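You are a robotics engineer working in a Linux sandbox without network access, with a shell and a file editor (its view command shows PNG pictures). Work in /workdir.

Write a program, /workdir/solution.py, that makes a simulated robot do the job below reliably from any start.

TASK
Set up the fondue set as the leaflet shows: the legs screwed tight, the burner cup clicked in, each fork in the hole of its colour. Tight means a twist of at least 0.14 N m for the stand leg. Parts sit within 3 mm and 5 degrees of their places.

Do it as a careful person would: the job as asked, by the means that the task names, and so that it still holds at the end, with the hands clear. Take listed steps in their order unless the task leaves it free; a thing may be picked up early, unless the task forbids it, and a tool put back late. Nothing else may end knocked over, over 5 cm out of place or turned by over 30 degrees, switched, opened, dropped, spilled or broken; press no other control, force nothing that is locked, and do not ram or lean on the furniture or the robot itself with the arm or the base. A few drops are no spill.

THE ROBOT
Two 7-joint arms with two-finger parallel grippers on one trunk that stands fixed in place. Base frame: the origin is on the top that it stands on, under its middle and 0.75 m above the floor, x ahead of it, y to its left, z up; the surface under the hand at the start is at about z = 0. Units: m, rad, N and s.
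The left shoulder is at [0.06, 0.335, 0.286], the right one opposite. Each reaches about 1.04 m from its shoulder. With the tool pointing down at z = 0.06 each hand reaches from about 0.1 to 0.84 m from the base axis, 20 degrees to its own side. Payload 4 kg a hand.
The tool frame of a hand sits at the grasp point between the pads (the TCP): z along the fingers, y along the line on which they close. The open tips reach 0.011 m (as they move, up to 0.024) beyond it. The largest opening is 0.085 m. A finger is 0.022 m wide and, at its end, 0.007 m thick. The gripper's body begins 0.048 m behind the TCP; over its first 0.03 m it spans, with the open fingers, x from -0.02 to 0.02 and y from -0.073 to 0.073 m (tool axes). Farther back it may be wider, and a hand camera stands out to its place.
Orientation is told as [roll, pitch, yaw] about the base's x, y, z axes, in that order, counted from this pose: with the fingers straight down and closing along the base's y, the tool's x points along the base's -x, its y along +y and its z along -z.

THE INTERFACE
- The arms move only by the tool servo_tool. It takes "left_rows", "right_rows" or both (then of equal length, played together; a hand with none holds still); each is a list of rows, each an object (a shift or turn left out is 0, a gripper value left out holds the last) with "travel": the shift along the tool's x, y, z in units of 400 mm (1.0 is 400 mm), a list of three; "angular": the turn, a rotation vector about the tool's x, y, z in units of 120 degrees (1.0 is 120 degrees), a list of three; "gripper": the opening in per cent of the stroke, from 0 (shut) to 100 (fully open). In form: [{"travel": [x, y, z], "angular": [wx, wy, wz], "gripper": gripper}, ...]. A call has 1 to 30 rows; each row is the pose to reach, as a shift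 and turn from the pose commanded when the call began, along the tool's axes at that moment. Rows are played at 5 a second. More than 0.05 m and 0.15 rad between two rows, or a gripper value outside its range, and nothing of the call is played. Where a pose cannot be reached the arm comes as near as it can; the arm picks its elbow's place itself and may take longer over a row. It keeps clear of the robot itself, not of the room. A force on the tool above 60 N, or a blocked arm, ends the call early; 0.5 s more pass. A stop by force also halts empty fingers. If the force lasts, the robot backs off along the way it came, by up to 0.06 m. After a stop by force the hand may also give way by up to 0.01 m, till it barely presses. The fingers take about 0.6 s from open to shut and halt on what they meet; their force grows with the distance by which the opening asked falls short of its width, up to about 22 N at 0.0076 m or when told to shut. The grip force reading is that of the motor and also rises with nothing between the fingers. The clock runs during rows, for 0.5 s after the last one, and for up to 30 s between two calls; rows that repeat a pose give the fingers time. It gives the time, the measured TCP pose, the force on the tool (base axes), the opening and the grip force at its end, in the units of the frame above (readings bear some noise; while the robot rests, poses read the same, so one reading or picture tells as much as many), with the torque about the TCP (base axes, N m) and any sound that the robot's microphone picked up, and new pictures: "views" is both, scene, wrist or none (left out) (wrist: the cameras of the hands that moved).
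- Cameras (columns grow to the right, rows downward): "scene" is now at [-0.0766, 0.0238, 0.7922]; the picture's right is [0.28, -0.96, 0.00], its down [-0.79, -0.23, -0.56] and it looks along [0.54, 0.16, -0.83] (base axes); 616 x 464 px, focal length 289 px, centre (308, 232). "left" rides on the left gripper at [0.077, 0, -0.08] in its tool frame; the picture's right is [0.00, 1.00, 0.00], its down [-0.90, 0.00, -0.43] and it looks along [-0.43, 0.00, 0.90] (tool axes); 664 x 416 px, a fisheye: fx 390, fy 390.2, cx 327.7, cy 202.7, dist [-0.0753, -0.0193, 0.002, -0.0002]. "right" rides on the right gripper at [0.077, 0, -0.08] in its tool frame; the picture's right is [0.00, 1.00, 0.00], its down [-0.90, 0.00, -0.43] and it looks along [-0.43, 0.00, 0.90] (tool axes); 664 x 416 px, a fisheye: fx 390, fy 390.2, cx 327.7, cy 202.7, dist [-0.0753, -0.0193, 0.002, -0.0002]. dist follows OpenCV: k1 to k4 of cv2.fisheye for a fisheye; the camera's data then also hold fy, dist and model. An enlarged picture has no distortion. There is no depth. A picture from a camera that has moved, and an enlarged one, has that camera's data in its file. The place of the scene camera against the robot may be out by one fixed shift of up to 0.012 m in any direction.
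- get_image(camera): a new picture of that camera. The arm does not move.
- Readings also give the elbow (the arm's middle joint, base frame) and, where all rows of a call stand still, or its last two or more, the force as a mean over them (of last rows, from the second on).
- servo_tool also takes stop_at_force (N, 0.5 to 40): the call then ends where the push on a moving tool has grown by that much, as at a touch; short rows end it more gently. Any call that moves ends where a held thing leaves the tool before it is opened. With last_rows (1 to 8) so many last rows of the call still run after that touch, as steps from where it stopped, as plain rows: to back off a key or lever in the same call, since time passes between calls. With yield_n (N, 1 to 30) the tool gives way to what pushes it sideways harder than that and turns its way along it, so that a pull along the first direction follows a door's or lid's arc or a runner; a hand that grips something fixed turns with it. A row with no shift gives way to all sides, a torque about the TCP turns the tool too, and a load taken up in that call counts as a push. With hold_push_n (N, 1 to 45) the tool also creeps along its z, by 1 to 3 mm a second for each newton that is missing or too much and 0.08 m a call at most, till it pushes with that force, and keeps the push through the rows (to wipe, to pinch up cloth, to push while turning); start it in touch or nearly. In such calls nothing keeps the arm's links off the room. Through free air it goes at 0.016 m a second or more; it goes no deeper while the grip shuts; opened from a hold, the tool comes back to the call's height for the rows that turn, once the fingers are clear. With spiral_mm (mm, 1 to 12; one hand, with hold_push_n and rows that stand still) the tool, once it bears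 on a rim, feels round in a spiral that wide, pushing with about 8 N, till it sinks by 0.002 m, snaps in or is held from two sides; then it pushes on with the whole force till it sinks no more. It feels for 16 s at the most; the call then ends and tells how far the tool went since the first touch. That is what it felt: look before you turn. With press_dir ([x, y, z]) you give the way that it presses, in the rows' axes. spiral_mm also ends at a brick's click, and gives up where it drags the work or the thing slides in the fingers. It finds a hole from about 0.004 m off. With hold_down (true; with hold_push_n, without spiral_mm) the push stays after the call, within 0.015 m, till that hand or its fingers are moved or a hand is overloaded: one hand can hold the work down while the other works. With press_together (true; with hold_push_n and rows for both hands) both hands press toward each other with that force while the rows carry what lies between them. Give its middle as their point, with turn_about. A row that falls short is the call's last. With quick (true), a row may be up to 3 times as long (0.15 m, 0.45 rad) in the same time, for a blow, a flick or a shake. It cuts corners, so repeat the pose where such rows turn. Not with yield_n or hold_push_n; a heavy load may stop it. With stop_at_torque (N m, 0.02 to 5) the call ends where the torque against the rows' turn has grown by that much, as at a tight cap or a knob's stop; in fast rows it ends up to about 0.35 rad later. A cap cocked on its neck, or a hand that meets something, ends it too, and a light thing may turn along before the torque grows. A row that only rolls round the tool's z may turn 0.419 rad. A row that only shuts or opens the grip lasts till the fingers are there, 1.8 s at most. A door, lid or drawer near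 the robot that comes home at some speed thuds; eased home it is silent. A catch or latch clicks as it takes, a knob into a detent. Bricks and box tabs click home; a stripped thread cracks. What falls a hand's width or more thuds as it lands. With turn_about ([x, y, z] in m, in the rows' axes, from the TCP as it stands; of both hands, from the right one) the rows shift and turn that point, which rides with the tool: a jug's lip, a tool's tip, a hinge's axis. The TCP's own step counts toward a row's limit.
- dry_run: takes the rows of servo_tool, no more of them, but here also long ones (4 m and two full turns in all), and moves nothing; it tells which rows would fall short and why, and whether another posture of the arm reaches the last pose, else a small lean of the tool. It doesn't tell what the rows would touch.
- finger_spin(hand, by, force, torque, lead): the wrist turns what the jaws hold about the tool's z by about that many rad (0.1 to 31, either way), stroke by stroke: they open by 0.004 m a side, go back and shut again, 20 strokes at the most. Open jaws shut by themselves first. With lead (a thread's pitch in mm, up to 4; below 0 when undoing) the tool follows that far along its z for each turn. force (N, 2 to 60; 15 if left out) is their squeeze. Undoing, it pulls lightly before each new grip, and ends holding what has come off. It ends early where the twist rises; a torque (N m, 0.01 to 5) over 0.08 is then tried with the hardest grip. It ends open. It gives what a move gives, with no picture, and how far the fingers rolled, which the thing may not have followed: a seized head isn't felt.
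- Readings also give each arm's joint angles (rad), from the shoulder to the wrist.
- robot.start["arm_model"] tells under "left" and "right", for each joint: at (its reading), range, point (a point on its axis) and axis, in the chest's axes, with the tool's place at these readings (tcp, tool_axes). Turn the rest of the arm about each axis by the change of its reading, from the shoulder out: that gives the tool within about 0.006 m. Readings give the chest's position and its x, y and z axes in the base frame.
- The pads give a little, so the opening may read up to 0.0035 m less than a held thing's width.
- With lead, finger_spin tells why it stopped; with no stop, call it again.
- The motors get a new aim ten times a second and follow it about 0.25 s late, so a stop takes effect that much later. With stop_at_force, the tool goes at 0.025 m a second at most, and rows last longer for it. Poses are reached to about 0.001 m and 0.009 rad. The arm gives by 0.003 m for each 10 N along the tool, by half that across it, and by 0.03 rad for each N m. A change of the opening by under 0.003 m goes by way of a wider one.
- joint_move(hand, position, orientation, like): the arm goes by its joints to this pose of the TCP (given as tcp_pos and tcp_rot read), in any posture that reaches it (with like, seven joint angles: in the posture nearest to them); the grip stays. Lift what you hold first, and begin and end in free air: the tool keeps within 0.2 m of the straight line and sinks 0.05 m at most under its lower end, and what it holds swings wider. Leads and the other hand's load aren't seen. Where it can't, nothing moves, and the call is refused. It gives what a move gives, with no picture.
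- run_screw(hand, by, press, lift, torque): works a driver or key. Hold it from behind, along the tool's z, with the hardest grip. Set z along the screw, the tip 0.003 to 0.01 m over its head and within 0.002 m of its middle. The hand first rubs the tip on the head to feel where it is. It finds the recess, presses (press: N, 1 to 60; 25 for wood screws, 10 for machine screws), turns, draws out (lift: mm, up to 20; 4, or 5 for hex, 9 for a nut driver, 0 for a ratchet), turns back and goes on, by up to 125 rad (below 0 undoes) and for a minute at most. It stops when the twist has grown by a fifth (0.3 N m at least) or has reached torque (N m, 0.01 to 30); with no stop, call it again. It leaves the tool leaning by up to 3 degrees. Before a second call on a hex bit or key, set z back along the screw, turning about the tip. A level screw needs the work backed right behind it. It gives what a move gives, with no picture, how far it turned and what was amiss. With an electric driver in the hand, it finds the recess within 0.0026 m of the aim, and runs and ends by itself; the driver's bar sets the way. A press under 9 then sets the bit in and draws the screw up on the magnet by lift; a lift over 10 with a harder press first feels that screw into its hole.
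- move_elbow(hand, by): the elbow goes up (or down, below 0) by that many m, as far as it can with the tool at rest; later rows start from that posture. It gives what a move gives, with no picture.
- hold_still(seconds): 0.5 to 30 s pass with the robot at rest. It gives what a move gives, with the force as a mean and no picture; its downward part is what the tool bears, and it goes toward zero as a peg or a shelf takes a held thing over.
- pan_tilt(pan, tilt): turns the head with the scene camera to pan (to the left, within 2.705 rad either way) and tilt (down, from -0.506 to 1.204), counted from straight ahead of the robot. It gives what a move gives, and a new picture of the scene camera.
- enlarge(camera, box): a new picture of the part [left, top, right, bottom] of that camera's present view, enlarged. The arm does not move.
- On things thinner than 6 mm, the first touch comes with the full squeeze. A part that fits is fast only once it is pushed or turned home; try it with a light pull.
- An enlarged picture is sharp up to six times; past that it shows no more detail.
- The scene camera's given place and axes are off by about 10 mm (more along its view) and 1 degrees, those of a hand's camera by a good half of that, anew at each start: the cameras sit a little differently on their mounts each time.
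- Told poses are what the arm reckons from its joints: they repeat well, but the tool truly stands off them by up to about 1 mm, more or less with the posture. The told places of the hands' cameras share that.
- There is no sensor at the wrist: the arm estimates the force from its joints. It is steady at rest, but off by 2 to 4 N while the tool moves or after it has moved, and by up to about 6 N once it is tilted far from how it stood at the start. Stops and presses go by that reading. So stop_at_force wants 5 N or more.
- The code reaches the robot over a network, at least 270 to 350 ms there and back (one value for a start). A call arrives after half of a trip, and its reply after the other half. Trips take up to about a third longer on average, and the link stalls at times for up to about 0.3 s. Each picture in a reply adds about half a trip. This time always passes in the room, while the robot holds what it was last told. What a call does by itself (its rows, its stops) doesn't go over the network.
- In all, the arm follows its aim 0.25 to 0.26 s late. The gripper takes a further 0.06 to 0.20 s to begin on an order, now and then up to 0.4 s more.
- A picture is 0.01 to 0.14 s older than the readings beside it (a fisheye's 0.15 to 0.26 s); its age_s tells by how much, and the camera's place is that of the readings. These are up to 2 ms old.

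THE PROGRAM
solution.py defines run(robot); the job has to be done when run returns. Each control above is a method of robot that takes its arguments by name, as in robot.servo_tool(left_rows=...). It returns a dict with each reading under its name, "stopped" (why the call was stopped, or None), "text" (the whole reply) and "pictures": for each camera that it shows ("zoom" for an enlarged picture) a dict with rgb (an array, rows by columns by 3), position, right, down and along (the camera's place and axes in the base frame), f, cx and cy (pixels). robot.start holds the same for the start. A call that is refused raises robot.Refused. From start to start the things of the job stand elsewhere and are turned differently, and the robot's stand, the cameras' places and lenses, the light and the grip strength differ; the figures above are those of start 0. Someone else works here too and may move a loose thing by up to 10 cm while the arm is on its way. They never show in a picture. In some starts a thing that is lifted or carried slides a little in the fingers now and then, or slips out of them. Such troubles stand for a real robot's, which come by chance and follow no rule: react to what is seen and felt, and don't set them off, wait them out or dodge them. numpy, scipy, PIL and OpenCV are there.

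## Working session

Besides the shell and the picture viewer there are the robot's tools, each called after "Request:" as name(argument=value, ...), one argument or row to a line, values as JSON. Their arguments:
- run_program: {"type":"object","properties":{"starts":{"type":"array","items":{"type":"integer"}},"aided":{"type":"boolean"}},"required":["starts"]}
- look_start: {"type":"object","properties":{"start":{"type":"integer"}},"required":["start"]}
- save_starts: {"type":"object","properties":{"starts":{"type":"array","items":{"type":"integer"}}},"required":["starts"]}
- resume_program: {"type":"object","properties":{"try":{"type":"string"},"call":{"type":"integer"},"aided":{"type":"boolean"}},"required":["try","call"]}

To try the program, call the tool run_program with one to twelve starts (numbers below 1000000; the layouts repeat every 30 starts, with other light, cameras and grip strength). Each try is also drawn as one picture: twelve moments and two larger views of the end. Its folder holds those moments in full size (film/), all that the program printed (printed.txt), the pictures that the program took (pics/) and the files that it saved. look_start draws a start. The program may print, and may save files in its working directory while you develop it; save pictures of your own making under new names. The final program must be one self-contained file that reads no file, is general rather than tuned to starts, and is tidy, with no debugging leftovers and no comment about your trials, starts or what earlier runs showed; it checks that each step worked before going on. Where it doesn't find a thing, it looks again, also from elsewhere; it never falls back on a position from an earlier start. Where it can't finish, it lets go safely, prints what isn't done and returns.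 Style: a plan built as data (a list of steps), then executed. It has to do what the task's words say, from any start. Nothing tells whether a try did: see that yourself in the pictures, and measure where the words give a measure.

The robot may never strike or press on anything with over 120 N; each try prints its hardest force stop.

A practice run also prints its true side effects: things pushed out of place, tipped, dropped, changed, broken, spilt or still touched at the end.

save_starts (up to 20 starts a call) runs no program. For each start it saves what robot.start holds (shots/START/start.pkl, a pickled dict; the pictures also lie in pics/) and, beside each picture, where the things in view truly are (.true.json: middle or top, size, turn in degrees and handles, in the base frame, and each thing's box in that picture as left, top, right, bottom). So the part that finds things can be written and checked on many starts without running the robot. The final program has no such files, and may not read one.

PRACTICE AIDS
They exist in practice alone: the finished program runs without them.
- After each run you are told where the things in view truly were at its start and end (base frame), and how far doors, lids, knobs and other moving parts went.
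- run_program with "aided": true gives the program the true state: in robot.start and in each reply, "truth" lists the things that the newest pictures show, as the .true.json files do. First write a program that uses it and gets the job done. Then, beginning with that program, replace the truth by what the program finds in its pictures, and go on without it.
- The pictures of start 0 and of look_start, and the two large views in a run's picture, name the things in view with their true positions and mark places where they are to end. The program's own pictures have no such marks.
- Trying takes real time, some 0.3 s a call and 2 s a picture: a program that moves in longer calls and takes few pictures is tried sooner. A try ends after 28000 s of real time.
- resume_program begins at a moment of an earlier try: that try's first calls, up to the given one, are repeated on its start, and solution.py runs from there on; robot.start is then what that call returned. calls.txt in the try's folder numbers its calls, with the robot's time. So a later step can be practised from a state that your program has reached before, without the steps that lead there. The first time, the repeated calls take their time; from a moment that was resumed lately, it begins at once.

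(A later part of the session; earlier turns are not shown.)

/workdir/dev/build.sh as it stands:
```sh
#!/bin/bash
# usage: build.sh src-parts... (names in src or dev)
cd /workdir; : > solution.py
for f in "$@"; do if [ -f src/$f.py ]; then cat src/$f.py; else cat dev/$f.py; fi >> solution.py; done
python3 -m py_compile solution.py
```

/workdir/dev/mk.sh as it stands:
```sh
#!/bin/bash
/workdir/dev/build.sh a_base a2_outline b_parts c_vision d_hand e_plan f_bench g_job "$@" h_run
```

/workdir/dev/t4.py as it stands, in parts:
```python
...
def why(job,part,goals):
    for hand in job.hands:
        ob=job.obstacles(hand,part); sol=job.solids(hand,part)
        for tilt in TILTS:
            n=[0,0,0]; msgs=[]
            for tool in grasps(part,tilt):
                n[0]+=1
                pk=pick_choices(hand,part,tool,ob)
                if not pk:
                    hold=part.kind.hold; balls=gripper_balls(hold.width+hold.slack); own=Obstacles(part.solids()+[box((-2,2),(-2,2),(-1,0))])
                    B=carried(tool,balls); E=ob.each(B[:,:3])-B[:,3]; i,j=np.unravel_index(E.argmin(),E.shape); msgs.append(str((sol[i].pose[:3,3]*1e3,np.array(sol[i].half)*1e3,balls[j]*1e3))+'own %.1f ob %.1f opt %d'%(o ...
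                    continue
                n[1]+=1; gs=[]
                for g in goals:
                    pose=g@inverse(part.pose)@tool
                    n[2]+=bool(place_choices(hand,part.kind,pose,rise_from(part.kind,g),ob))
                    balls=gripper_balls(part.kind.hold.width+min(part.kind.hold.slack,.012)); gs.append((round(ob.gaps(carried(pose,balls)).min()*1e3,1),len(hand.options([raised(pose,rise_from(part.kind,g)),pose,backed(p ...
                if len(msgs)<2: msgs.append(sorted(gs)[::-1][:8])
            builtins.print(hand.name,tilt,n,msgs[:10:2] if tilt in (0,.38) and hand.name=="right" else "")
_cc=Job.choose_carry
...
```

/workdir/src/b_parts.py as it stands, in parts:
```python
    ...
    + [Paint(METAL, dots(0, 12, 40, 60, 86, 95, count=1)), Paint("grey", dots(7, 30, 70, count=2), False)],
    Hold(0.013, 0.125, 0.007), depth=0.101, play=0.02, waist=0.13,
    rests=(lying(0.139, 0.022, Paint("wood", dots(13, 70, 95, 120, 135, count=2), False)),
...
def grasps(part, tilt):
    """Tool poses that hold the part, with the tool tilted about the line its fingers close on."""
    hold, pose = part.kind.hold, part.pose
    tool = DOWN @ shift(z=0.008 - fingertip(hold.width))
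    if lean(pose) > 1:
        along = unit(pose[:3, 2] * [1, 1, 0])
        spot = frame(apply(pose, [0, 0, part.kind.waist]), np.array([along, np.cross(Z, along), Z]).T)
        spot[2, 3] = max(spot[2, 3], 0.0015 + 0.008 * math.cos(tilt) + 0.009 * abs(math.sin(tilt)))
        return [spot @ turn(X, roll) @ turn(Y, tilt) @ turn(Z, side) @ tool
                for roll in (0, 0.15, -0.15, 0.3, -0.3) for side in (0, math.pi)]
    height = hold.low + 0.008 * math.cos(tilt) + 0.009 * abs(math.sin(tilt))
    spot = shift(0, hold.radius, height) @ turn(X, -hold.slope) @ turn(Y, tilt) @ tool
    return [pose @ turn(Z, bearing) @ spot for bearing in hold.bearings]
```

```bash
cd /workdir; sed -i 's/for roll in (0, 0.15, -0.15, 0.3, -0.3)/for roll in (0, 0.15, -0.15, 0.27, -0.27, 0.37, -0.37)/' src/b_parts.py; dev/mk.sh logger; cd dev; export OMP_NUM_THREADS=1 OPENBLAS_NUM_THREADS=1; python3 t3.py a 25 | cut -c1-150 | uniq; grep -A1 "yellow fork into" /tmp/outa.txt | head -4
```

```text
start 25 16: put the yellow fork into its hole: no way was found to take hold of the yellow fork
put the yellow fork into its hole: no way was found to take hold of the yellow fork
Stopped: it failed too often. Not done: put the yellow fork into its hole; put the green fork into its hole; put the blue fork into its hole; put the 
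   t 1114 calls 219 cpu 21
== put the yellow fork into its hole #317 t 1082.7 cpu 17
   choose_carry #317 NONE cpu 0.3 
--
!! put the yellow fork into its hole: no way was found to take hold of the yellow fork
```

```bash
cd /workdir/dev; export OMP_NUM_THREADS=1 OPENBLAS_NUM_THREADS=1; sed -i 's/msgs\[:10:2\] if tilt in (0,.38) and hand.name=="right" else ""/chr(10).join(map(str,msgs[:])) if tilt in (0,) and hand.name=="right" else ""/' t4.py; python3 t4.py a 25 2>&1 | sed 's/array//g; s/  */ /g' | cut -c1-300 | grep -v '^left'
```

```text
yellow fork [ 327.6 -245.1 22.0] [1.0 0.0 0.0]
right 0.0 [14, 0, 0] (([ 397.7, -182.1, 121.0]), ([105.0, 18.0, 7.0]), ([ -9.8, 61.7, -75.0, 9.0]))own 4.5 ob -8.5 opt 21
(([ 397.7, -182.1, 121.0]), ([105.0, 18.0, 7.0]), ([ -9.8, -61.7, -75.0, 9.0]))own 4.5 ob -8.5 opt 21
(([ 397.7, -182.1, 121.0]), ([105.0, 18.0, 7.0]), ([ -9.8, 61.7, -75.0, 9.0]))own 4.5 ob -15.3 opt 25
(([ 397.7, -182.1, 121.0]), ([105.0, 18.0, 7.0]), ([ -9.8, -61.7, -75.0, 9.0]))own 4.5 ob -15.3 opt 25
(([ 397.7, -182.1, 121.0]), ([105.0, 18.0, 7.0]), ([ 0.0, 0.0, -100.0, 44.0]))own 4.5 ob -19.0 opt 20
(([ 397.7, -182.1, 121.0]), ([105.0, 18.0, 7.0]), ([ 0.0, 0.0, -100.0, 44.0]))own 4.5 ob -19.0 opt 22
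(([ 397.7, -182.1, 121.0]), ([105.0, 18.0, 7.0]), ([ -9.8, 61.7, -75.0, 9.0]))own 4.5 ob -3.7 opt 22
(([ 397.7, -182.1, 121.0]), ([105.0, 18.0, 7.0]), ([ 9.8, -61.7, -75.0, 9.0]))own 4.5 ob -3.7 opt 24
(([ 397.7, -182.1, 121.0]), ([105.0, 18.0, 7.0]), ([ 0.0, 0.0, -100.0, 44.0]))own 4.5 ob -32.6 opt 18
(([ 397.7, -182.1, 121.0]), ([105.0, 18.0, 7.0]), ([ 0.0, 0.0, -100.0, 44.0]))own 4.5 ob -32.6 opt 18
(([ 466.5, -272.3, 22.0]), ([ 6.0, 1000.0, 37.0]), ([ -7.5, -23.0, 4.4, 0.0]))own 4.5 ob 0.9 opt 20
(([ 466.5, -272.3, 22.0]), ([ 6.0, 1000.0, 37.0]), ([ 7.5, 23.0, 4.4, 0.0]))own 4.5 ob 0.9 opt 20
(([ 397.7, -182.1, 121.0]), ([105.0, 18.0, 7.0]), ([ 0.0, 0.0, -100.0, 44.0]))own 4.5 ob -41.4 opt 16
(([ 397.7, -182.1, 121.0]), ([105.0, 18.0, 7.0]), ([ 0.0, 0.0, -100.0, 44.0]))own 4.5 ob -41.4 opt 16
right 0.2 [14, 0, 0] 
right -0.2 [14, 0, 0] 
right 0.38 [14, 0, 0] 
right -0.38 [14, 0, 0] 
right 0.55 [14, 0, 0] 
right -0.55 [14, 0, 0] 
right 0.75 [14, 0, 0] 
right -0.75 [14, 0, 0] 
```

```bash
cd /workdir; sed -i 's/Hold(0.013, 0.125, 0.007)/Hold(0.013, 0.125, 0.006)/' src/b_parts.py;  dev/mk.sh logger; cd dev; export OMP_NUM_THREADS=1 OPENBLAS_NUM_THREADS=1; python3 t3.py a 25 | cut -c1-150 | uniq; grep -A1 "yellow fork into" /tmp/outa.txt | head -4
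```

```text
start 25 16: The fondue set is set up.
   t 1439 calls 305 cpu 27
== put the yellow fork into its hole #317 t 1082.7 cpu 18
   choose_carry #317 right cost 5.8 tilt 0.42 at [ 327.6 -245.1   22.0] cpu 0.5 
```

Request:
run_program(
  starts=[3,6,9],
  aided=true,
)

```text
start 3: the program ran to its end; ended at 1329 s after 583 calls; force stops 0; side effects: none; picture: runs/017_start3/film.png
truly, at the start (base frame, m): red fondue fork middle [0.448, -0.504, 0.022], turned -89.0 degrees; yellow fondue fork middle [0.446, -0.408, 0.022], turned -89.0 degrees; green fondue fork middle [0.449, -0.568, 0.022], turned -89.0 degrees; blue fondue fork middle [0.447, -0.472, 0.022], turned -89.0 degrees; white fondue fork middle [0.447, -0.44, 0.022], turned -89.0 degrees; purple fondue fork middle [0.448, -0.536, 0.022], turned -89.0 degrees; fuel tin middle [0.19, -0.364, 0.019], turned -53.0 degrees; burner damper middle [0.43, -0.709, 0.009], turned -1.0 degrees; pot ring middle [0.287, 0.062, 0.008], turned -85.0 degrees; fondue pot middle [0.456, 0.081, 0.031], turned 82.0 degrees; dip crock middle [0.208, 0.238, 0.029], turned 23.0 degrees; fondue lid middle [0.12, -0.528, 0.019], turned 34.0 degrees; stand leg middle [0.137, 0.001, 0.047], turned 54.0 degrees; stand leg middle [0.172, -0.127, 0.047], turned 77.0 degrees; stand leg middle [0.204, -0.231, 0.047], turned -90.0 degrees; burner cup middle [0.283, -0.427, 0.012], turned 39.0 degrees
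truly, at the end (base frame, m): red fondue fork middle [0.316, -0.315, 0.115], turned 29.0 degrees; yellow fondue fork middle [0.348, -0.315, 0.115], turned 31.0 degrees; green fondue fork middle [0.378, -0.315, 0.115], turned 12.0 degrees; blue fondue fork middle [0.409, -0.315, 0.115], turned 16.0 degrees; white fondue fork middle [0.441, -0.315, 0.115], turned 12.0 degrees; purple fondue fork middle [0.471, -0.315, 0.115], turned 13.0 degrees; fuel tin middle [0.395, -0.16, 0.041], turned -99.0 degrees; burner damper middle [0.395, -0.16, 0.062], turned 134.0 degrees; pot ring middle [0.413, -0.159, 0.106], turned -90.0 degrees; fondue pot middle [0.384, -0.129, 0.136], turned 111.0 degrees; dip crock middle [0.395, -0.16, 0.149], turned 21.0 degrees; fondue lid middle [0.394, -0.16, 0.191], turned 19.0 degrees; stand leg middle [0.357, -0.225, 0.065], turned 43.0 degrees; stand leg middle [0.356, -0.095, 0.065], turned 112.0 degrees; stand leg middle [0.469, -0.159, 0.065], turned -74.0 degrees; burner cup middle [0.394, -0.16, 0.03], turned 70.0 degrees
The fondue set is set up.

start 6: the program ran to its end; ended at 1499 s after 676 calls; force stops 0; side effects: none; picture: runs/017_start6/film.png
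truly, at the start (base frame, m): red fondue fork middle [0.405, -0.404, 0.022], turned -88.0 degrees; yellow fondue fork middle [0.402, -0.308, 0.022], turned -88.0 degrees; green fondue fork middle [0.407, -0.468, 0.022], turned -88.0 degrees; blue fondue fork middle [0.404, -0.372, 0.022], turned -88.0 degrees; white fondue fork middle [0.403, -0.34, 0.022], turned -88.0 degrees; purple fondue fork middle [0.406, -0.436, 0.022], turned -88.0 degrees; fuel tin middle [0.223, -0.296, 0.019], turned -96.0 degrees; burner damper middle [0.168, -0.455, 0.009], turned -146.0 degrees; pot ring middle [0.176, 0.13, 0.008], turned -175.0 degrees; fondue pot middle [0.424, 0.169, 0.031], turned 84.0 degrees; dip crock middle [0.249, 0.33, 0.029], turned 150.0 degrees; fondue lid middle [0.438, -0.615, 0.019], turned 142.0 degrees; stand leg middle [0.2, -0.118, 0.047], turned 172.0 degrees; stand leg middle [0.254, -0.097, 0.047], turned -115.0 degrees; stand leg middle [0.228, -0.043, 0.047], turned -3.0 degrees; burner cup middle [0.186, -0.213, 0.012], turned -158.0 degrees
truly, at the end (base frame, m): red fondue fork middle [0.316, -0.216, 0.115], turned 46.0 degrees; yellow fondue fork middle [0.349, -0.216, 0.115], turned 26.0 degrees; green fondue fork middle [0.378, -0.215, 0.115], turned 29.0 degrees; blue fondue fork middle [0.41, -0.215, 0.115], turned 29.0 degrees; white fondue fork middle [0.441, -0.216, 0.115], turned 20.0 degrees; purple fondue fork middle [0.471, -0.215, 0.115], turned 13.0 degrees; fuel tin middle [0.395, -0.061, 0.041], turned -97.0 degrees; burner damper middle [0.395, -0.061, 0.062], turned 168.0 degrees; pot ring middle [0.386, -0.075, 0.106], turned 150.0 degrees; fondue pot middle [0.385, -0.03, 0.136], turned 110.0 degrees; dip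 crock middle [0.395, -0.06, 0.149], turned 164.0 degrees; fondue lid middle [0.395, -0.06, 0.191], turned -140.0 degrees; stand leg middle [0.357, 0.005, 0.065], turned -149.0 degrees; stand leg middle [0.47, -0.06, 0.065], turned -116.0 degrees; stand leg middle [0.357, -0.125, 0.065], turned 3.0 degrees; burner cup middle [0.395, -0.06, 0.03], turned -159.0 degrees
put the lid on: the right hand fell short by 0.036 m: stopped in row 8 (right hand): the held thing left the tool; the commanded pose is now the measured one
put the purple fork into its hole: the purple fork does not go into its place
The fondue set is set up.

start 9: the program ran to its end; ended at 936 s after 141 calls; force stops 0; side effects: none; picture: runs/017_start9/film.png
truly, at the start (base frame, m): red fondue fork middle [0.399, -0.29, 0.022], turned -85.0 degrees; yellow fondue fork middle [0.391, -0.194, 0.022], turned -85.0 degrees; green fondue fork middle [0.404, -0.354, 0.022], turned -85.0 degrees; blue fondue fork middle [0.396, -0.258, 0.022], turned -85.0 degrees; white fondue fork middle [0.393, -0.226, 0.022], turned -85.0 degrees; purple fondue fork middle [0.402, -0.322, 0.022], turned -85.0 degrees; fuel tin middle [0.191, -0.343, 0.019], turned 125.0 degrees; burner damper middle [0.302, -0.439, 0.009], turned 11.0 degrees; pot ring middle [0.298, 0.264, 0.008], turned -89.0 degrees; fondue pot middle [0.455, 0.297, 0.031], turned 96.0 degrees; dip crock middle [0.251, 0.432, 0.029], turned 96.0 degrees; fondue lid middle [0.451, -0.471, 0.019], turned -10.0 degrees; stand leg middle [0.167, -0.006, 0.047], turned -6.0 degrees; stand leg middle [0.248, 0.031, 0.047], turned -8.0 degrees; stand leg middle [0.177, 0.096, 0.047], turned 33.0 degrees; burner cup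 middle [0.088, -0.146, 0.012], turned -102.0 degrees
truly, at the end (base frame, m): red fondue fork middle [0.399, -0.29, 0.022], turned -85.0 degrees; yellow fondue fork middle [0.391, -0.194, 0.022], turned -85.0 degrees; green fondue fork middle [0.404, -0.354, 0.022], turned -85.0 degrees; blue fondue fork middle [0.396, -0.258, 0.022], turned -85.0 degrees; white fondue fork middle [0.393, -0.226, 0.022], turned -85.0 degrees; purple fondue fork middle [0.402, -0.322, 0.022], turned -85.0 degrees; fuel tin middle [0.191, -0.343, 0.019], turned 125.0 degrees; burner damper middle [0.302, -0.439, 0.009], turned 11.0 degrees; pot ring middle [0.298, 0.264, 0.008], turned -89.0 degrees; fondue pot middle [0.455, 0.297, 0.031], turned 96.0 degrees; dip crock middle [0.251, 0.432, 0.029], turned 96.0 degrees; fondue lid middle [0.451, -0.471, 0.019], turned -10.0 degrees; stand leg middle [0.167, -0.006, 0.047], turned -6.0 degrees; stand leg middle [0.472, 0.04, 0.065], turned -1.0 degrees; stand leg middle [0.177, 0.096, 0.047], turned 33.0 degrees; burner cup middle [0.088, -0.146, 0.012], turned -102.0 degrees
screw the first leg on: the first leg did not come tight: it turns too hard, or the strokes slip, at about 0.19 N m
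screw the first leg on: the first leg did not come tight: it turns too hard, or the strokes slip, at about 0.18 N m
screw the first leg on: the first leg did not come tight: it turns too hard, or the strokes slip, at about 0.18 N m
screw the first leg on: the first leg did not come tight: it turns too hard, or the strokes slip, at about 0.18 N m
screw the first leg on: the first leg did not come tight: it turns too hard, or the strokes slip, at about 0.20 N m
screw the first leg on: the first leg did not come tight: it turns too hard, or the strokes slip, at about 0.21 N m
Stopped: it failed too often. Not done: screw the first leg on; screw the second leg on; screw the third leg on; click the burner cup in; put the fuel tin into the cup; put the damper on the tin; put the pot ring on the legs; put the pot on the ring; put the crock into the pot; put the lid on; put the red fork into its hole; put the yellow fork into its hole; put the green fork into its hole; put the blue fork into its hole; put the white fork into its hole; put the purple fork into its hole; look the set over and clear the hands away
```

```bash
cd /workdir; cp solution.py /tmp/sol17.py; cut -c1-190 runs/017_start3/out.txt | head -230
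```

```text
== find the board and the parts #0 t 0.0 cpu 0
   calibrate #4 True [ 393.7 -159.3   -3.5] 0.93/124 0.82/374
   calibrate #6 True [ 394.8 -159.9   -2.1] 0.99/124 0.99/124 0.81/374 0.87/400
   search #7 found ['first leg', 'second leg', 'burner cup', 'fuel tin', 'pot ring', 'pot', 'yellow fork', 'blue  0.82/95 0.87/102 0.53/58 0.29/66
   search #7 found [] 0.33/43 0.47/34 0.33/43 0.41/44
   search #9 found ['crock'] 0.27/63 0.21/56 0.21/61 0.17/60
   search #11 found ['third leg'] 0.17/72 0.26/69 0.17/71 0.19/32
   search #13 found [] 0.17/70 0.17/70
   calibrate #18 True [ 394.8 -159.9   -3.0] 0.98/124 0.81/374 0.86/400 0.88/397
   calibrate #20 True [ 394.6 -160.2   -2.7] 0.82/374 0.86/400 0.86/397 0.80/341
   search #21 found [] 0.37/35 0.35/40 0.33/48 0.32/41
   search #21 found ['red fork', 'green fork', 'purple fork'] 0.67/78 0.76/82 0.76/82 0.66/85
   search #23 found ['damper', 'lid'] 0.74/72 0.42/64 0.92/97 0.82/90
== screw the first leg on #25 t 59.9 cpu 8
   choose_carry #25 left cost 1.1 tilt 0.00 at [ 204.9 -231.0    0.0] cpu 3.4 
   review #31 0.81 err [ 0.5 -0.7 -0.5] lean 0.0/0  0.85/110 0.75/85
   pinpoint #33 True [ 0.4  0.2  0.0  0.0  0.0 -0.1] err [ 0.8 -0.6 -0.5] lean 0.0/0 0.88/110
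   in_hand #44 [-0.2  0.6  0.7  0.3 -0.5 -0.0] err [ 1.1  0.4 -0.0] lean 0.7/0 0.90/87 0.84/87
   track_board #44 [ 0.6  0.2  0.0  0.0  0.0 -0.1] 0.94/228
   in_hand #49 [-0.0 -0.1  0.1 -0.0 -0.0  0.0] err [ 0.4 -0.5  0.5] lean 0.3/1 0.90/84 0.90/84
   track_board #49 [-0.6 -0.2  0.2  0.0  0.0  0.0] 0.96/136
 # 53 servo_tool 108.5 stopped in row 11 (left hand): force
   lower #53 short 0.7 F [-0.9  0.2  0.0] 
   track_board #57 [0.4 0.3 0.2 0.0 0.0 0.2] 1.00/153
   sits #57 True [-0.1 -0.0  0.9  0.1 -0.2 -0.1] err [ 0.4 -0.9  0.6] lean 0.2/0 0.87/111 0.86/111
   track_board #60 [-0.2 -0.1  0.6 -0.0  0.0  0.1] 0.99/154
   pinpoint #62 True [-0.1  0.1  0.0  0.0  0.0 -0.0] err [ 0.3 -0.7 -0.5] lean 0.0/0 0.86/111
 # 68 finger_spin 187.3 fingers rolled: 15.01 | strokes: 6
 # 69 finger_spin 251.1 fingers rolled: 10.001 | strokes: 6 | stopped: the twist at the wrist rose to the torque asked for
   track_board #72 [-0.0  0.2  0.4  0.0 -0.0 -0.2] 0.95/152
   sits #72 True [-0.0 -0.4  0.7 -0.1 -0.1 -0.1] err [ 0.3 -1.1  0.6] lean 0.2/0 0.86/111 0.88/111
== screw the second leg on #72 t 253.6 cpu 13
   choose_carry #72 left cost 1.0 tilt 0.00 at [ 172.5 -127.1    0.0] cpu 1.9 
   review #75 0.81 err [ 0.4 -0.5 -0.5] lean 0.0/0  0.85/110 0.84/112
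   pinpoint #77 True [-0.2 -0.2  0.0  0.0  0.0 -0.0] err [ 0.3 -0.6 -0.5] lean 0.0/0 0.94/110
   in_hand #88 [-0.0  0.4  0.7  0.2 -0.4 -0.0] err [ 0.8 -1.0  0.1] lean 0.4/0 0.91/100 0.79/100
   track_board #88 [ 0.7 -1.5  0.2 -0.0 -0.0 -0.0] 0.81/156
   in_hand #93 [-0.1 -0.0  0.1 -0.0 -0.0  0.0] err [1.3 1.0 0.1] lean 0.1/0 0.82/105 0.82/105
   track_board #93 [-0.7  1.1  0.5  0.0 -0.0  0.2] 0.94/116
 # 97 servo_tool 291.9 stopped in row 11 (left hand): force
   lower #97 short 0.1 F [-0.2 -0.8  1.3] 
   track_board #101 [ 0.2 -0.3  0.7  0.0 -0.0 -0.1] 0.94/126
   sits #101 True [-0.2 -0.2  0.9 -0.1 -0.1 -0.1] err [ 0.9 -0.3  1.2] lean 0.2/0 0.80/112 0.90/112
   track_board #104 [-0.3  0.6  0.1  0.0 -0.0  0.1] 0.90/125
   pinpoint #106 True [ 0.9 -0.2  0.0  0.0  0.0 -0.0] err [ 1.6  0.7 -0.5] lean 0.0/0 0.87/111
 # 112 finger_spin 369.9 fingers rolled: 15.01 | strokes: 6
 # 113 finger_spin 435.1 fingers rolled: 9.809 | strokes: 6 | stopped: the twist at the wrist rose to the torque asked for
   track_board #116 [-0.6 -0.4  0.4  0.0 -0.0  0.0] 0.95/126
   sits #116 True [-0.3 -0.1  0.8 -0.2  0.0  0.1] err [-0.2  0.1  0.7] lean 0.2/0 0.83/112 0.87/112
== screw the third leg on #116 t 437.5 cpu 16
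   choose_carry #116 right cost 1.2 tilt 0.00 at [136.8   0.1   0.0] cpu 1.4 
   review #122 0.81 err [-0.0 -1.1 -0.5] lean 0.0/0  0.85/109 0.90/222
   pinpoint #124 True [ 0.1  0.3  0.0  0.0  0.0 -0.0] err [ 0.1 -0.8 -0.5] lean 0.0/0 0.82/109
   in_hand #135 [ 0.6 -0.7  0.7 -0.4 -0.0 -0.0] err [ 0.8 -1.0  0.2] lean 0.4/0 0.82/89 0.89/104
   track_board #135 [ 0.4 -0.1 -0.6 -0.0  0.0  0.0] 0.87/233
   in_hand #140 [-0.0  0.0  0.0  0.0  0.0  0.0] err [-0.0 -0.3  0.4] lean 0.0/0 0.84/85 0.91/100
   track_board #140 [-0.2  0.5 -0.2  0.0  0.0  0.1] 0.98/100
 # 144 servo_tool 484.5 stopped in row 11 (right hand): force
   lower #144 short 0.3 F [-0.3  0.7  0.8] 
   track_board #148 [-0.2 -0.6 -0.4 -0.0  0.0 -0.1] 0.90/208
   sits #148 True [-0.0  0.1  0.6 -0.2  0.0 -0.2] err [ 0.2 -1.3 -0.2] lean 0.2/0 0.83/109 0.88/109
   track_board #151 [-0.2  0.1 -0.4 -0.0  0.0  0.1] 0.89/211
   pinpoint #153 True [-0.2  0.0  0.0  0.0  0.0  0.1] err [-0.2 -1.4 -0.5] lean 0.0/0 0.83/109
 # 159 finger_spin 566.5 fingers rolled: 17.802 | strokes: 6
 # 160 finger_spin 624.3 fingers rolled: 7.4 | strokes: 6 | stopped: the twist at the wrist rose to the torque asked for
   track_board #163 [-0.1  0.6 -0.4  0.0 -0.0 -0.1] 0.92/336
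   sits #163 True [ 0.1 -0.0  0.0 -0.1 -0.1  0.1] err [-0.2  0.2 -0.9] lean 0.1/0 0.85/112 0.86/112
== click the burner cup in #163 t 626.7 cpu 18
   choose_carry #163 right cost 2.8 tilt 0.20 at [ 282.2 -426.2    0.0] cpu 0.9 
   review #167 0.96 err [-1.3  0.6  0.0] lean 0.0/0  0.96/85 0.89/103
   pinpoint #169 True [ 0.2 -0.2  0.0  0.0  0.0 -0.0] err [-1.1  0.4  0.0] lean 0.0/0 0.59/85
   in_hand #181 [ 0.8 -0.2 -0.1 -0.6 -1.2 -0.0] err [-0.7  0.5 -0.4] lean 1.5/0 0.69/86 0.52/86
   track_board #181 [-0.3 -0.1 -0.2  0.0  0.0 -0.0] 0.88/233
   in_hand #186 [-0.1 -0.2 -0.0 -0.7  0.4 -0.0] err [-2.0 -0.5 -0.6] lean 0.9/1 0.69/85 0.54/85
   track_board #186 [-1.0  0.3  0.3 -0.0  0.1 -0.0] 0.88/77
 # 190 servo_tool 669.9 heard: snap | stopped in row 9 (right hand): force
   lower #190 short -0.4 F [-0.1 -1.9  0.0] 
   track_board #194 [ 1.2 -0.7  0.3 -0.1  0.0 -0.1] 0.86/156
   sits #194 True [ 0.3  0.1 -0.6  0.2 -1.2 -0.1] err [-0.3 -0.2 -0.3] lean 1.1/0 0.91/85 0.67/85
== put the fuel tin into the cup #194 t 673.8 cpu 20
   choose_carry #194 left cost 3.5 tilt 0.38 at [ 188.5 -363.9    0.0] cpu 1.0 
   review #199 0.75 err [ 0.6 -0.6 -0.5] lean 0.0/0  0.75/53 0.97/79
   pinpoint #201 True [-0.3 -0.0  0.0  0.0  0.0  0.0] err [ 0.3 -0.6 -0.5] lean 0.0/0 0.70/67
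   in_hand #213 [-0.0  0.3  1.1 -0.3 -0.0  0.1] err [ 0.9 -1.2  0.7] lean 0.4/0 0.91/67 1.00/67
   track_board #213 [ 1.1 -0.3  0.2 -0.1 -0.0  0.1] 0.83/186
   in_hand #218 [-0.2 -0.3  0.1 -0.3  0.3  0.1] err [ 0.5 -0.9  0.4] lean 0.4/0 0.93/67 1.00/67
   track_board #218 [-0.4  0.1  0.5  0.0  0.0  0.1] 0.93/55
 # 222 servo_tool 719.2 stopped in row 8 (left hand): force
   lower #222 short 18.9 F [-0.2  0.6  1.3] 
   in_hand #228 [ 0.0 -0.0  0.0 -0.0 -0.0  0.1] err [-0.2 -0.9  0.6] lean 0.4/1 0.91/67 1.00/67
   track_board #228 [-0.2  0.2  0.5 -0.0  0.0  0.0] 0.97/58
 # 232 servo_tool 732.9 stopped in row 18 (left hand): force
   lower #232 short 0.9 F [-0.7 -0.8  1.6] 
   track_board #236 [-0.5 -0.2  0.4 -0.1 -0.0  0.1] 0.85/104
   sits #236 True [ 0.8  0.1  2.0 -0.0  0.3 -0.0] err [-0.0 -0.9  1.9] lean 0.3/0 0.83/53 1.00/53
== put the damper on the tin #236 t 736.6 cpu 21
   choose_carry #236 right cost 2.1 tilt 0.00 at [ 428.2 -708.6    0.0] cpu 1.6 
   review #242 0.93 err [-0.4  0.4  0.0] lean 0.0/0  0.93/72 0.97/101 0.93/81
   pinpoint #244 True [0.1 0.3 0.0 0.0 0.0 0.0] err [-0.3  0.7  0.0] lean 0.0/0 0.99/68
   in_hand #256 [-0.2  1.1 -0.5  0.1  0.0 -0.1] err [ 0.2 -0.5  0.1] lean 0.2/0 0.96/68 1.00/68
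   track_board #256 [ 0.5 -0.1  0.1 -0.0  0.0 -0.3] 0.93/113
   in_hand #261 [-0.0  0.1 -0.1 -0.0 -0.0 -0.0] err [-0.6 -1.0 -0.6] lean 0.5/0 0.94/68 0.97/68
   track_board #261 [-0.2  0.2 -0.3  0.0  0.0  0.2] 0.92/89
 # 265 servo_tool 785.2 stopped in row 10 (right hand): force
   lower #265 short 0.0 F [-1.0  0.2  1.6] 
   track_board #269 [ 0.0  0.2 -0.2 -0.0 -0.0  0.0] 0.85/110
   sits #269 True [ 0.6 -0.3  0.7  0.0  0.0 -0.0] err [-0.5 -0.5  0.4] lean 0.0/0 0.93/70 1.00/70
== put the pot ring on the legs #269 t 789.1 cpu 24
   choose_carry #269 right cost 0.9 tilt 0.00 at [268.6  58.8   0.0] cpu 0.6 
   review #272 0.93 err [ 0.3 -1.2  0.0] lean 0.0/0 yaw 4.9/-85.0  0.93/227
   pinpoint #274 True [-0.0  0.1  0.0  0.0  0.0  0.0] err [ 0.3 -1.1  0.0] lean 0.0/0 yaw 4.9/-85.0 0.90/204
   in_hand #285 [ 1.3  0.7 -0.4  0.1 -0.1  0.0] err [-0.4 -0.9 -0.3] lean 0.1/0 yaw 0.0/-90.0 0.90/159 0.87/162
   track_board #285 [-0.1 -0.7  0.0 -0.0 -0.0 -0.1] 0.83/155
   in_hand #290 [-0.0  0.1  0.1  0.1  0.0  0.0] err [ 0.2 -0.3 -0.5] lean 0.1/0 yaw 0.2/-90.0 0.91/159 0.89/162
   track_board #290 [0.1 0.2 0.1 0.0 0.0 0.1] 0.82/71
 # 294 servo_tool 825.2 stopped in row 15 (right hand): force
   lower #294 short -0.3 F [-0.4  0.4 -1.1] 
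   track_board #298 [ 0.0  0.1 -0.2 -0.0 -0.0  0.0] 0.83/211
   sits #298 True [ 0.5  0.2  0.2  0.1  0.2 -0.1] err [-0.2 -0.3 -0.1] lean 0.2/0 yaw 0.0/-90.0 0.87/207 0.92/207
== put the pot on the ring #298 t 828.9 cpu 25
   choose_carry #298 right cost 1.0 tilt 0.08 at [451.8  49.5   0.0] cpu 1.1 
   review #301 0.77 err [-0.1 -0.4 -0.5] lean 0.0/0 yaw 81.0/82.0  0.77/155
   pinpoint #303 True [ 0.3  0.1  0.0  0.0  0.0 -0.2] err [-0.1 -0.0 -0.5] lean 0.0/0 yaw 80.8/82.0 0.54/158
   in_hand #314 [-1.9  1.1 -1.7  0.8  1.6 -0.2] err [-1.9 -1.1  0.4] lean 1.7/1 yaw 109.7/110.0 0.70/117 0.61/140
   track_board #314 [-0.4  0.1 -0.1  0.0  0.0  0.0] 0.90/77
   in_hand #319 [ 0.2  0.3 -0.0  0.2 -0.2 -0.2] err [-1.8 -1.7 -0.5] lean 0.5/2 yaw 110.1/111.0 0.69/117 0.58/140
   track_board #319 [-0.3 -0.0 -0.3  0.0 -0.0  0.1] 0.75/95
 # 323 servo_tool 868.5 stopped in row 11 (right hand): force
   lower #323 short -0.8 F [ 0.5 -1.1 -2.6] 
   track_board #327 [ 0.5 -0.2 -0.2 -0.0  0.0 -0.1] 0.78/217
   sits #327 True [ 1.5  0.4 -0.1 -0.2 -0.0  0.7] err [-0.0 -1.2 -0.9] lean 0.2/0 yaw 110.7/111.0 0.99/152 0.97/152
== put the crock into the pot #327 t 872.2 cpu 27
   choose_carry #327 right cost 1.9 tilt 0.00 at [209.6 238.0   0.0] cpu 2.0 
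   review #330 0.86 err [ 0.8 -0.8  0.0] lean 0.0/0  0.86/169
   pinpoint #332 True [-0.2  0.2  0.0  0.0  0.0 -0.0] err [ 0.6 -0.6  0.0] lean 0.0/0 0.51/158
   in_hand #343 [ 0.3  1.0 -1.0 -0.1 -0.2 -0.3] err [ 0.0 -0.4 -0.8] lean 0.2/0 0.91/131 0.91/139
   track_board #343 [-0.1  0.3 -0.4  0.0  0.0  0.1] 0.82/55
   in_hand #348 [ 0.1  0.0  0.0  0.0 -0.1 -0.1] err [ 0.3 -0.1 -0.9] lean 0.3/0 0.91/131 0.88/139
   track_board #348 [-0.3 -0.1 -0.4  0.0  0.0  0.0] 0.84/68
 # 352 servo_tool 912.0 stopped in row 16 (right hand): force
   lower #352 short 0.4 F [-0.8 -0.2 -0.1] 
   track_board #356 [-0.1 -0.5 -0.2 -0.0  0.0 -0.1] 0.79/212
   sits #356 True [ 1.1 -0.0  0.3 -0.0  0.0 -0.1] err [-0.7 -1.0  0.1] lean 0.1/0 0.85/174 0.88/174
== put the lid on #356 t 916.2 cpu 30
   choose_carry #356 right cost 2.5 tilt 0.38 at [ 120.0 -528.4    0.0] cpu 1.2 
   review #360 0.99 err [-0.5  0.6 -1.0] lean 0.0/0  0.99/80
   pinpoint #362 True [ 0.5  0.6  0.0  0.0  0.0 -0.0] err [ 0.0  1.2 -1.0] lean 0.0/0 0.79/77
   in_hand #374 [ 0.3 -0.5  0.2  0.1  0.1  0.0] err [-0.2  0.2 -1.1] lean 0.3/0 0.89/64 0.94/64
   track_board #374 [-0.6  1.1  0.2 -0.0 -0.0 -0.1] 0.72/82
   in_hand #379 [-0.0  0.0 -0.0  0.0  0.0 -0.0] err [-0.0 -0.4 -0.8] lean 0.2/0 0.94/64 0.97/64
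   track_board #379 [ 0.7  0.3  0.2 -0.0  0.0  0.1] 0.83/59
 # 383 servo_tool 959.6 stopped in row 10 (right hand): force
   lower #383 short -0.5 F [-1.4 -0.8 -1.4] 
   track_board #387 [ 0.1 -0.0  0.1 -0.0  0.0 -0.0] 0.84/244
   sits #387 True [ 0.1 -0.6  0.2  0.1 -0.0 -0.1] err [ 0.0 -0.4 -0.6] lean 0.1/0 0.96/80 0.97/80
== put the red fork into its hole #387 t 963.6 cpu 31
   choose_carry #387 right cost 3.6 tilt 0.20 at [ 360.1 -504.2   22.0] cpu 2.3 
   review #390 0.93 err [-0.6 -0.3 -0.0] lean 90.0/90  0.93/97 0.95/99 0.92/87 0.93/100
   pinpoint #392 True [ 0.4 -0.9  0.3 -0.4  0.2  0.0] err [-0.3  0.3 -0.3] lean 89.6/90 0.91/95
   in_hand #404 [-0.4 -0.7 -1.2  0.4  0.1 -0.1] err [-0.8  1.0 -1.8] lean 0.6/1 0.82/93 0.75/95
   track_board #404 [0.0 0.0 0.0 0.0 0.0 0.0] 
   in_hand #409 [ 0.0  0.9  0.0  0.5 -0.0 -0.0] err [-0.9  1.1 -1.1] lean 0.9/1 0.83/93 0.81/95
   track_board #409 [0.0 0.0 0.0 0.0 0.0 0.0] 
 # 413 servo_tool 1015.1 stopped in row 29 (right hand): force
   lower #413 short -2.2 F [ 1.8 -0.8  1.1] 
   track_board #417 [-0.3  0.0 -0.8  0.0  0.1  0.2] 0.73/268
   sits #417 True [-0.9 -0.1 -1.3 -0.3 -0.0  0.2] err [-1.7  0.3 -1.6] lean 0.2/0 0.84/70 0.84/70
== put the yellow fork into its hole #417 t 1018.8 cpu 35
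   choose_carry #417 right cost 4.9 tilt 0.20 at [ 357.9 -409.1   22.0] cpu 1.6 
   review #423 0.87 err [-0.0  0.1 -0.0] lean 90.0/90  0.87/97 0.73/96 0.84/89 0.91/100
   pinpoint #425 True [ 0.3 -1.0  0.1 -0.5 -0.2  0.0] err [ 0.1  0.1 -0.3] lean 89.5/90 0.91/95
   in_hand #437 [ 0.9  0.4 -0.5  0.6 -0.2  0.1] err [-1.3  0.2 -1.1] lean 0.7/1 0.69/93 0.77/95
   track_board #437 [0.0 0.0 0.0 0.0 0.0 0.0] 
   in_hand #442 [ 0.1  0.5 -0.2  0.3 -0.0 -0.0] err [-0.7  1.2 -0.8] lean 0.2/0 0.71/92 0.79/95
   track_board #442 [0.0 0.0 0.0 0.0 0.0 0.0] 
 # 446 servo_tool 1076.6 stopped in row 29 (right hand): force
   lower #446 short -1.9 F [ 2.7 -2.3  1.4] 
   track_board #450 [-0.6 -0.0 -0.9  0.0  0.0  0.2] 0.69/252
   sits #450 True [-0.6  0.2 -1.5 -0.4 -0.0  0.3] err [-1.5  0.9 -1.9] lean 0.4/0 0.75/71 0.99/71
== put the green fork into its hole #450 t 1080.2 cpu 37
   choose_carry #450 right cost 5.0 tilt 0.25 at [ 359.2 -569.5   22.0] cpu 2.3 
   review #456 0.94 err [-0.7  0.1 -0.0] lean 90.0/90  0.94/97 0.93/97 0.90/98
   pinpoint #458 True [ 0.2 -0.8  0.3 -0.3  0.1  0.0] err [-0.4  0.3 -0.2] lean 89.7/90 0.89/96
   in_hand #470 [ 0.5  0.1 -1.3  0.4 -0.5 -0.3] err [-1.1  0.6 -1.1] lean 0.6/0 0.62/89 0.73/91
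   track_board #470 [0.0 0.0 0.0 0.0 0.0 0.0] 
   in_hand #475 [-0.6 -0.5 -0.7 -0.1  0.2 -0.1] err [-0.8  0.6 -1.9] lean 0.7/1 0.71/91 0.75/93
   track_board #475 [0.0 0.0 0.0 0.0 0.0 0.0] 
 # 479 servo_tool 1135.0 stopped in row 29 (right hand): force
   lower #479 short -2.9 F [ 0.8 -2.1  2.5] 
   track_board #483 [ 0.4  0.2 -0.8  0.1  0.1 -0.1] 0.71/244
   sits #483 True [-1.0 -0.2 -1.4 -0.4 -0.0  0.4] err [-0.9  0.7 -1.8] lean 0.3/0 0.82/72 0.89/72
== put the blue fork into its hole #483 t 1138.9 cpu 40
   choose_carry #483 right cost 5.1 tilt 0.20 at [ 358.6 -472.2   22.0] cpu 1.8 
   review #489 0.93 err [-0.6  0.3 -0.0] lean 90.0/90  0.92/97 0.93/87
   pinpoint #491 True [-0.3 -1.0  0.8 -0.4  0.1  0.0] err [ 0.2  0.1 -0.4] lean 89.6/90 0.85/95
   in_hand #504 [ 0.6  0.1 -0.6  0.1 -0.3 -0.0] err [-0.3  1.2 -1.1] lean 0.3/1 0.73/93 0.65/95
   track_board #504 [0.0 0.0 0.0 0.0 0.0 0.0] 
   in_hand #509 [ 0.0  0.4 -0.2  0.3 -0.0 -0.0] err [-0.6  1.1 -1.0] lean 0.6/1 0.73/93 0.74/95
   track_board #509 [-0.9 -0.2 -0.3 -0.0  0.0  0.3] 0.60/40
 # 513 servo_tool 1196.1 stopped in row 29 (right hand): force
   lower #513 short -1.3 F [ 3.5 -2.0  2.4] 
   track_board #517 [ 0.8 -0.1 -0.7  0.0  0.1 -0.2] 0.75/235
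   sits #517 True [-1.0  1.0 -0.6  0.6  0.3 -0.1] err [-0.5  0.2 -0.9] lean 0.7/0 0.82/79 0.90/79
== put the white fork into its hole #517 t 1200.1 cpu 43
   choose_carry #517 right cost 3.9 tilt 0.38 at [ 358.1 -440.1   22.0] cpu 1.4 
   review #522 0.97 err [-0.5 -0.2 -0.0] lean 90.0/90  0.97/95 0.76/96
   pinpoint #524 True [ 0.5  0.3  0.9 -0.1 -0.1  0.0] err [0.4 0.1 0.5] lean 89.9/90 0.83/93
   in_hand #536 [ 0.1  0.7 -0.5  0.4  0.1  0.2] err [-0.5 -0.1 -0.6] lean 0.5/1 0.80/94 0.65/94
   track_board #536 [-1.1 -0.4 -0.1 -0.0  0.0  0.2] 0.73/103
   in_hand #541 [-0.0 -0.2  0.0 -0.1  0.0  0.0] err [-1.0  0.3  0.1] lean 0.1/0 0.80/94 0.67/94
   track_board #541 [ 0.4  0.6 -0.1  0.0  0.0 -0.1] 0.72/120
 # 545 servo_tool 1256.3 stopped in row 29 (right hand): force
   lower #545 short -0.6 F [ 2.7 -4.0  2.4] 
   track_board #549 [ 0.6 -0.1 -0.7  0.0  0.0 -0.1] 0.72/256
   sits #549 True [-1.0  0.4  0.8  1.0  0.5 -0.2] err [-1.2 -0.8  0.6] lean 1.2/0 0.83/77 0.88/77
== put the purple fork into its hole #549 t 1260.0 cpu 45
   choose_carry #549 right cost 3.8 tilt 0.38 at [ 357.7 -537.6   22.0] cpu 2.4 
   review #552 0.94 err [ 0.1  0.0 -0.0] lean 90.0/90  0.94/95
   choose_carry #552 right cost 3.7 tilt 0.20 at [ 359.6 -537.1   22.0] cpu 2.2 
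   review #555 0.90 err [-0.5  0.3 -0.0] lean 90.0/90  0.90/97
   pinpoint #557 True [-0.0 -0.9  0.6 -0.4 -0.1  0.0] err [ 0.1  0.1 -0.3] lean 89.6/90 0.91/95
   in_hand #569 [-0.2 -0.4 -1.6  0.6  0.2  0.1] err [-0.6  0.7 -1.6] lean 0.7/0 0.67/93 0.73/95
   track_board #569 [-0.4  0.1 -0.0  0.0  0.0  0.1] 0.50/54
   in_hand #573 [ 0.0  0.2 -0.4  0.3 -0.0 -0.0] err [-1.3  0.9 -1.7] lean 0.4/0 0.71/93 0.74/95
   track_board #573 [-0.1  0.0 -0.1  0.0  0.0 -0.0] 0.65/69
 # 577 servo_tool 1317.9 stopped in row 29 (right hand): force
   lower #577 short -2.8 F [ 3.1 -1.5  1.9] 
   track_board #581 [ 0.3  0.6 -0.5  0.1  0.0  0.1] 0.71/210
   sits #581 True [-1.5  0.1 -1.2 -0.1  0.2  0.1] err [-1.1  1.6 -1.4] lean 0.3/0 0.85/79 0.87/79
== look the set over and clear the hands away #581 t 1321.9 cpu 51
```

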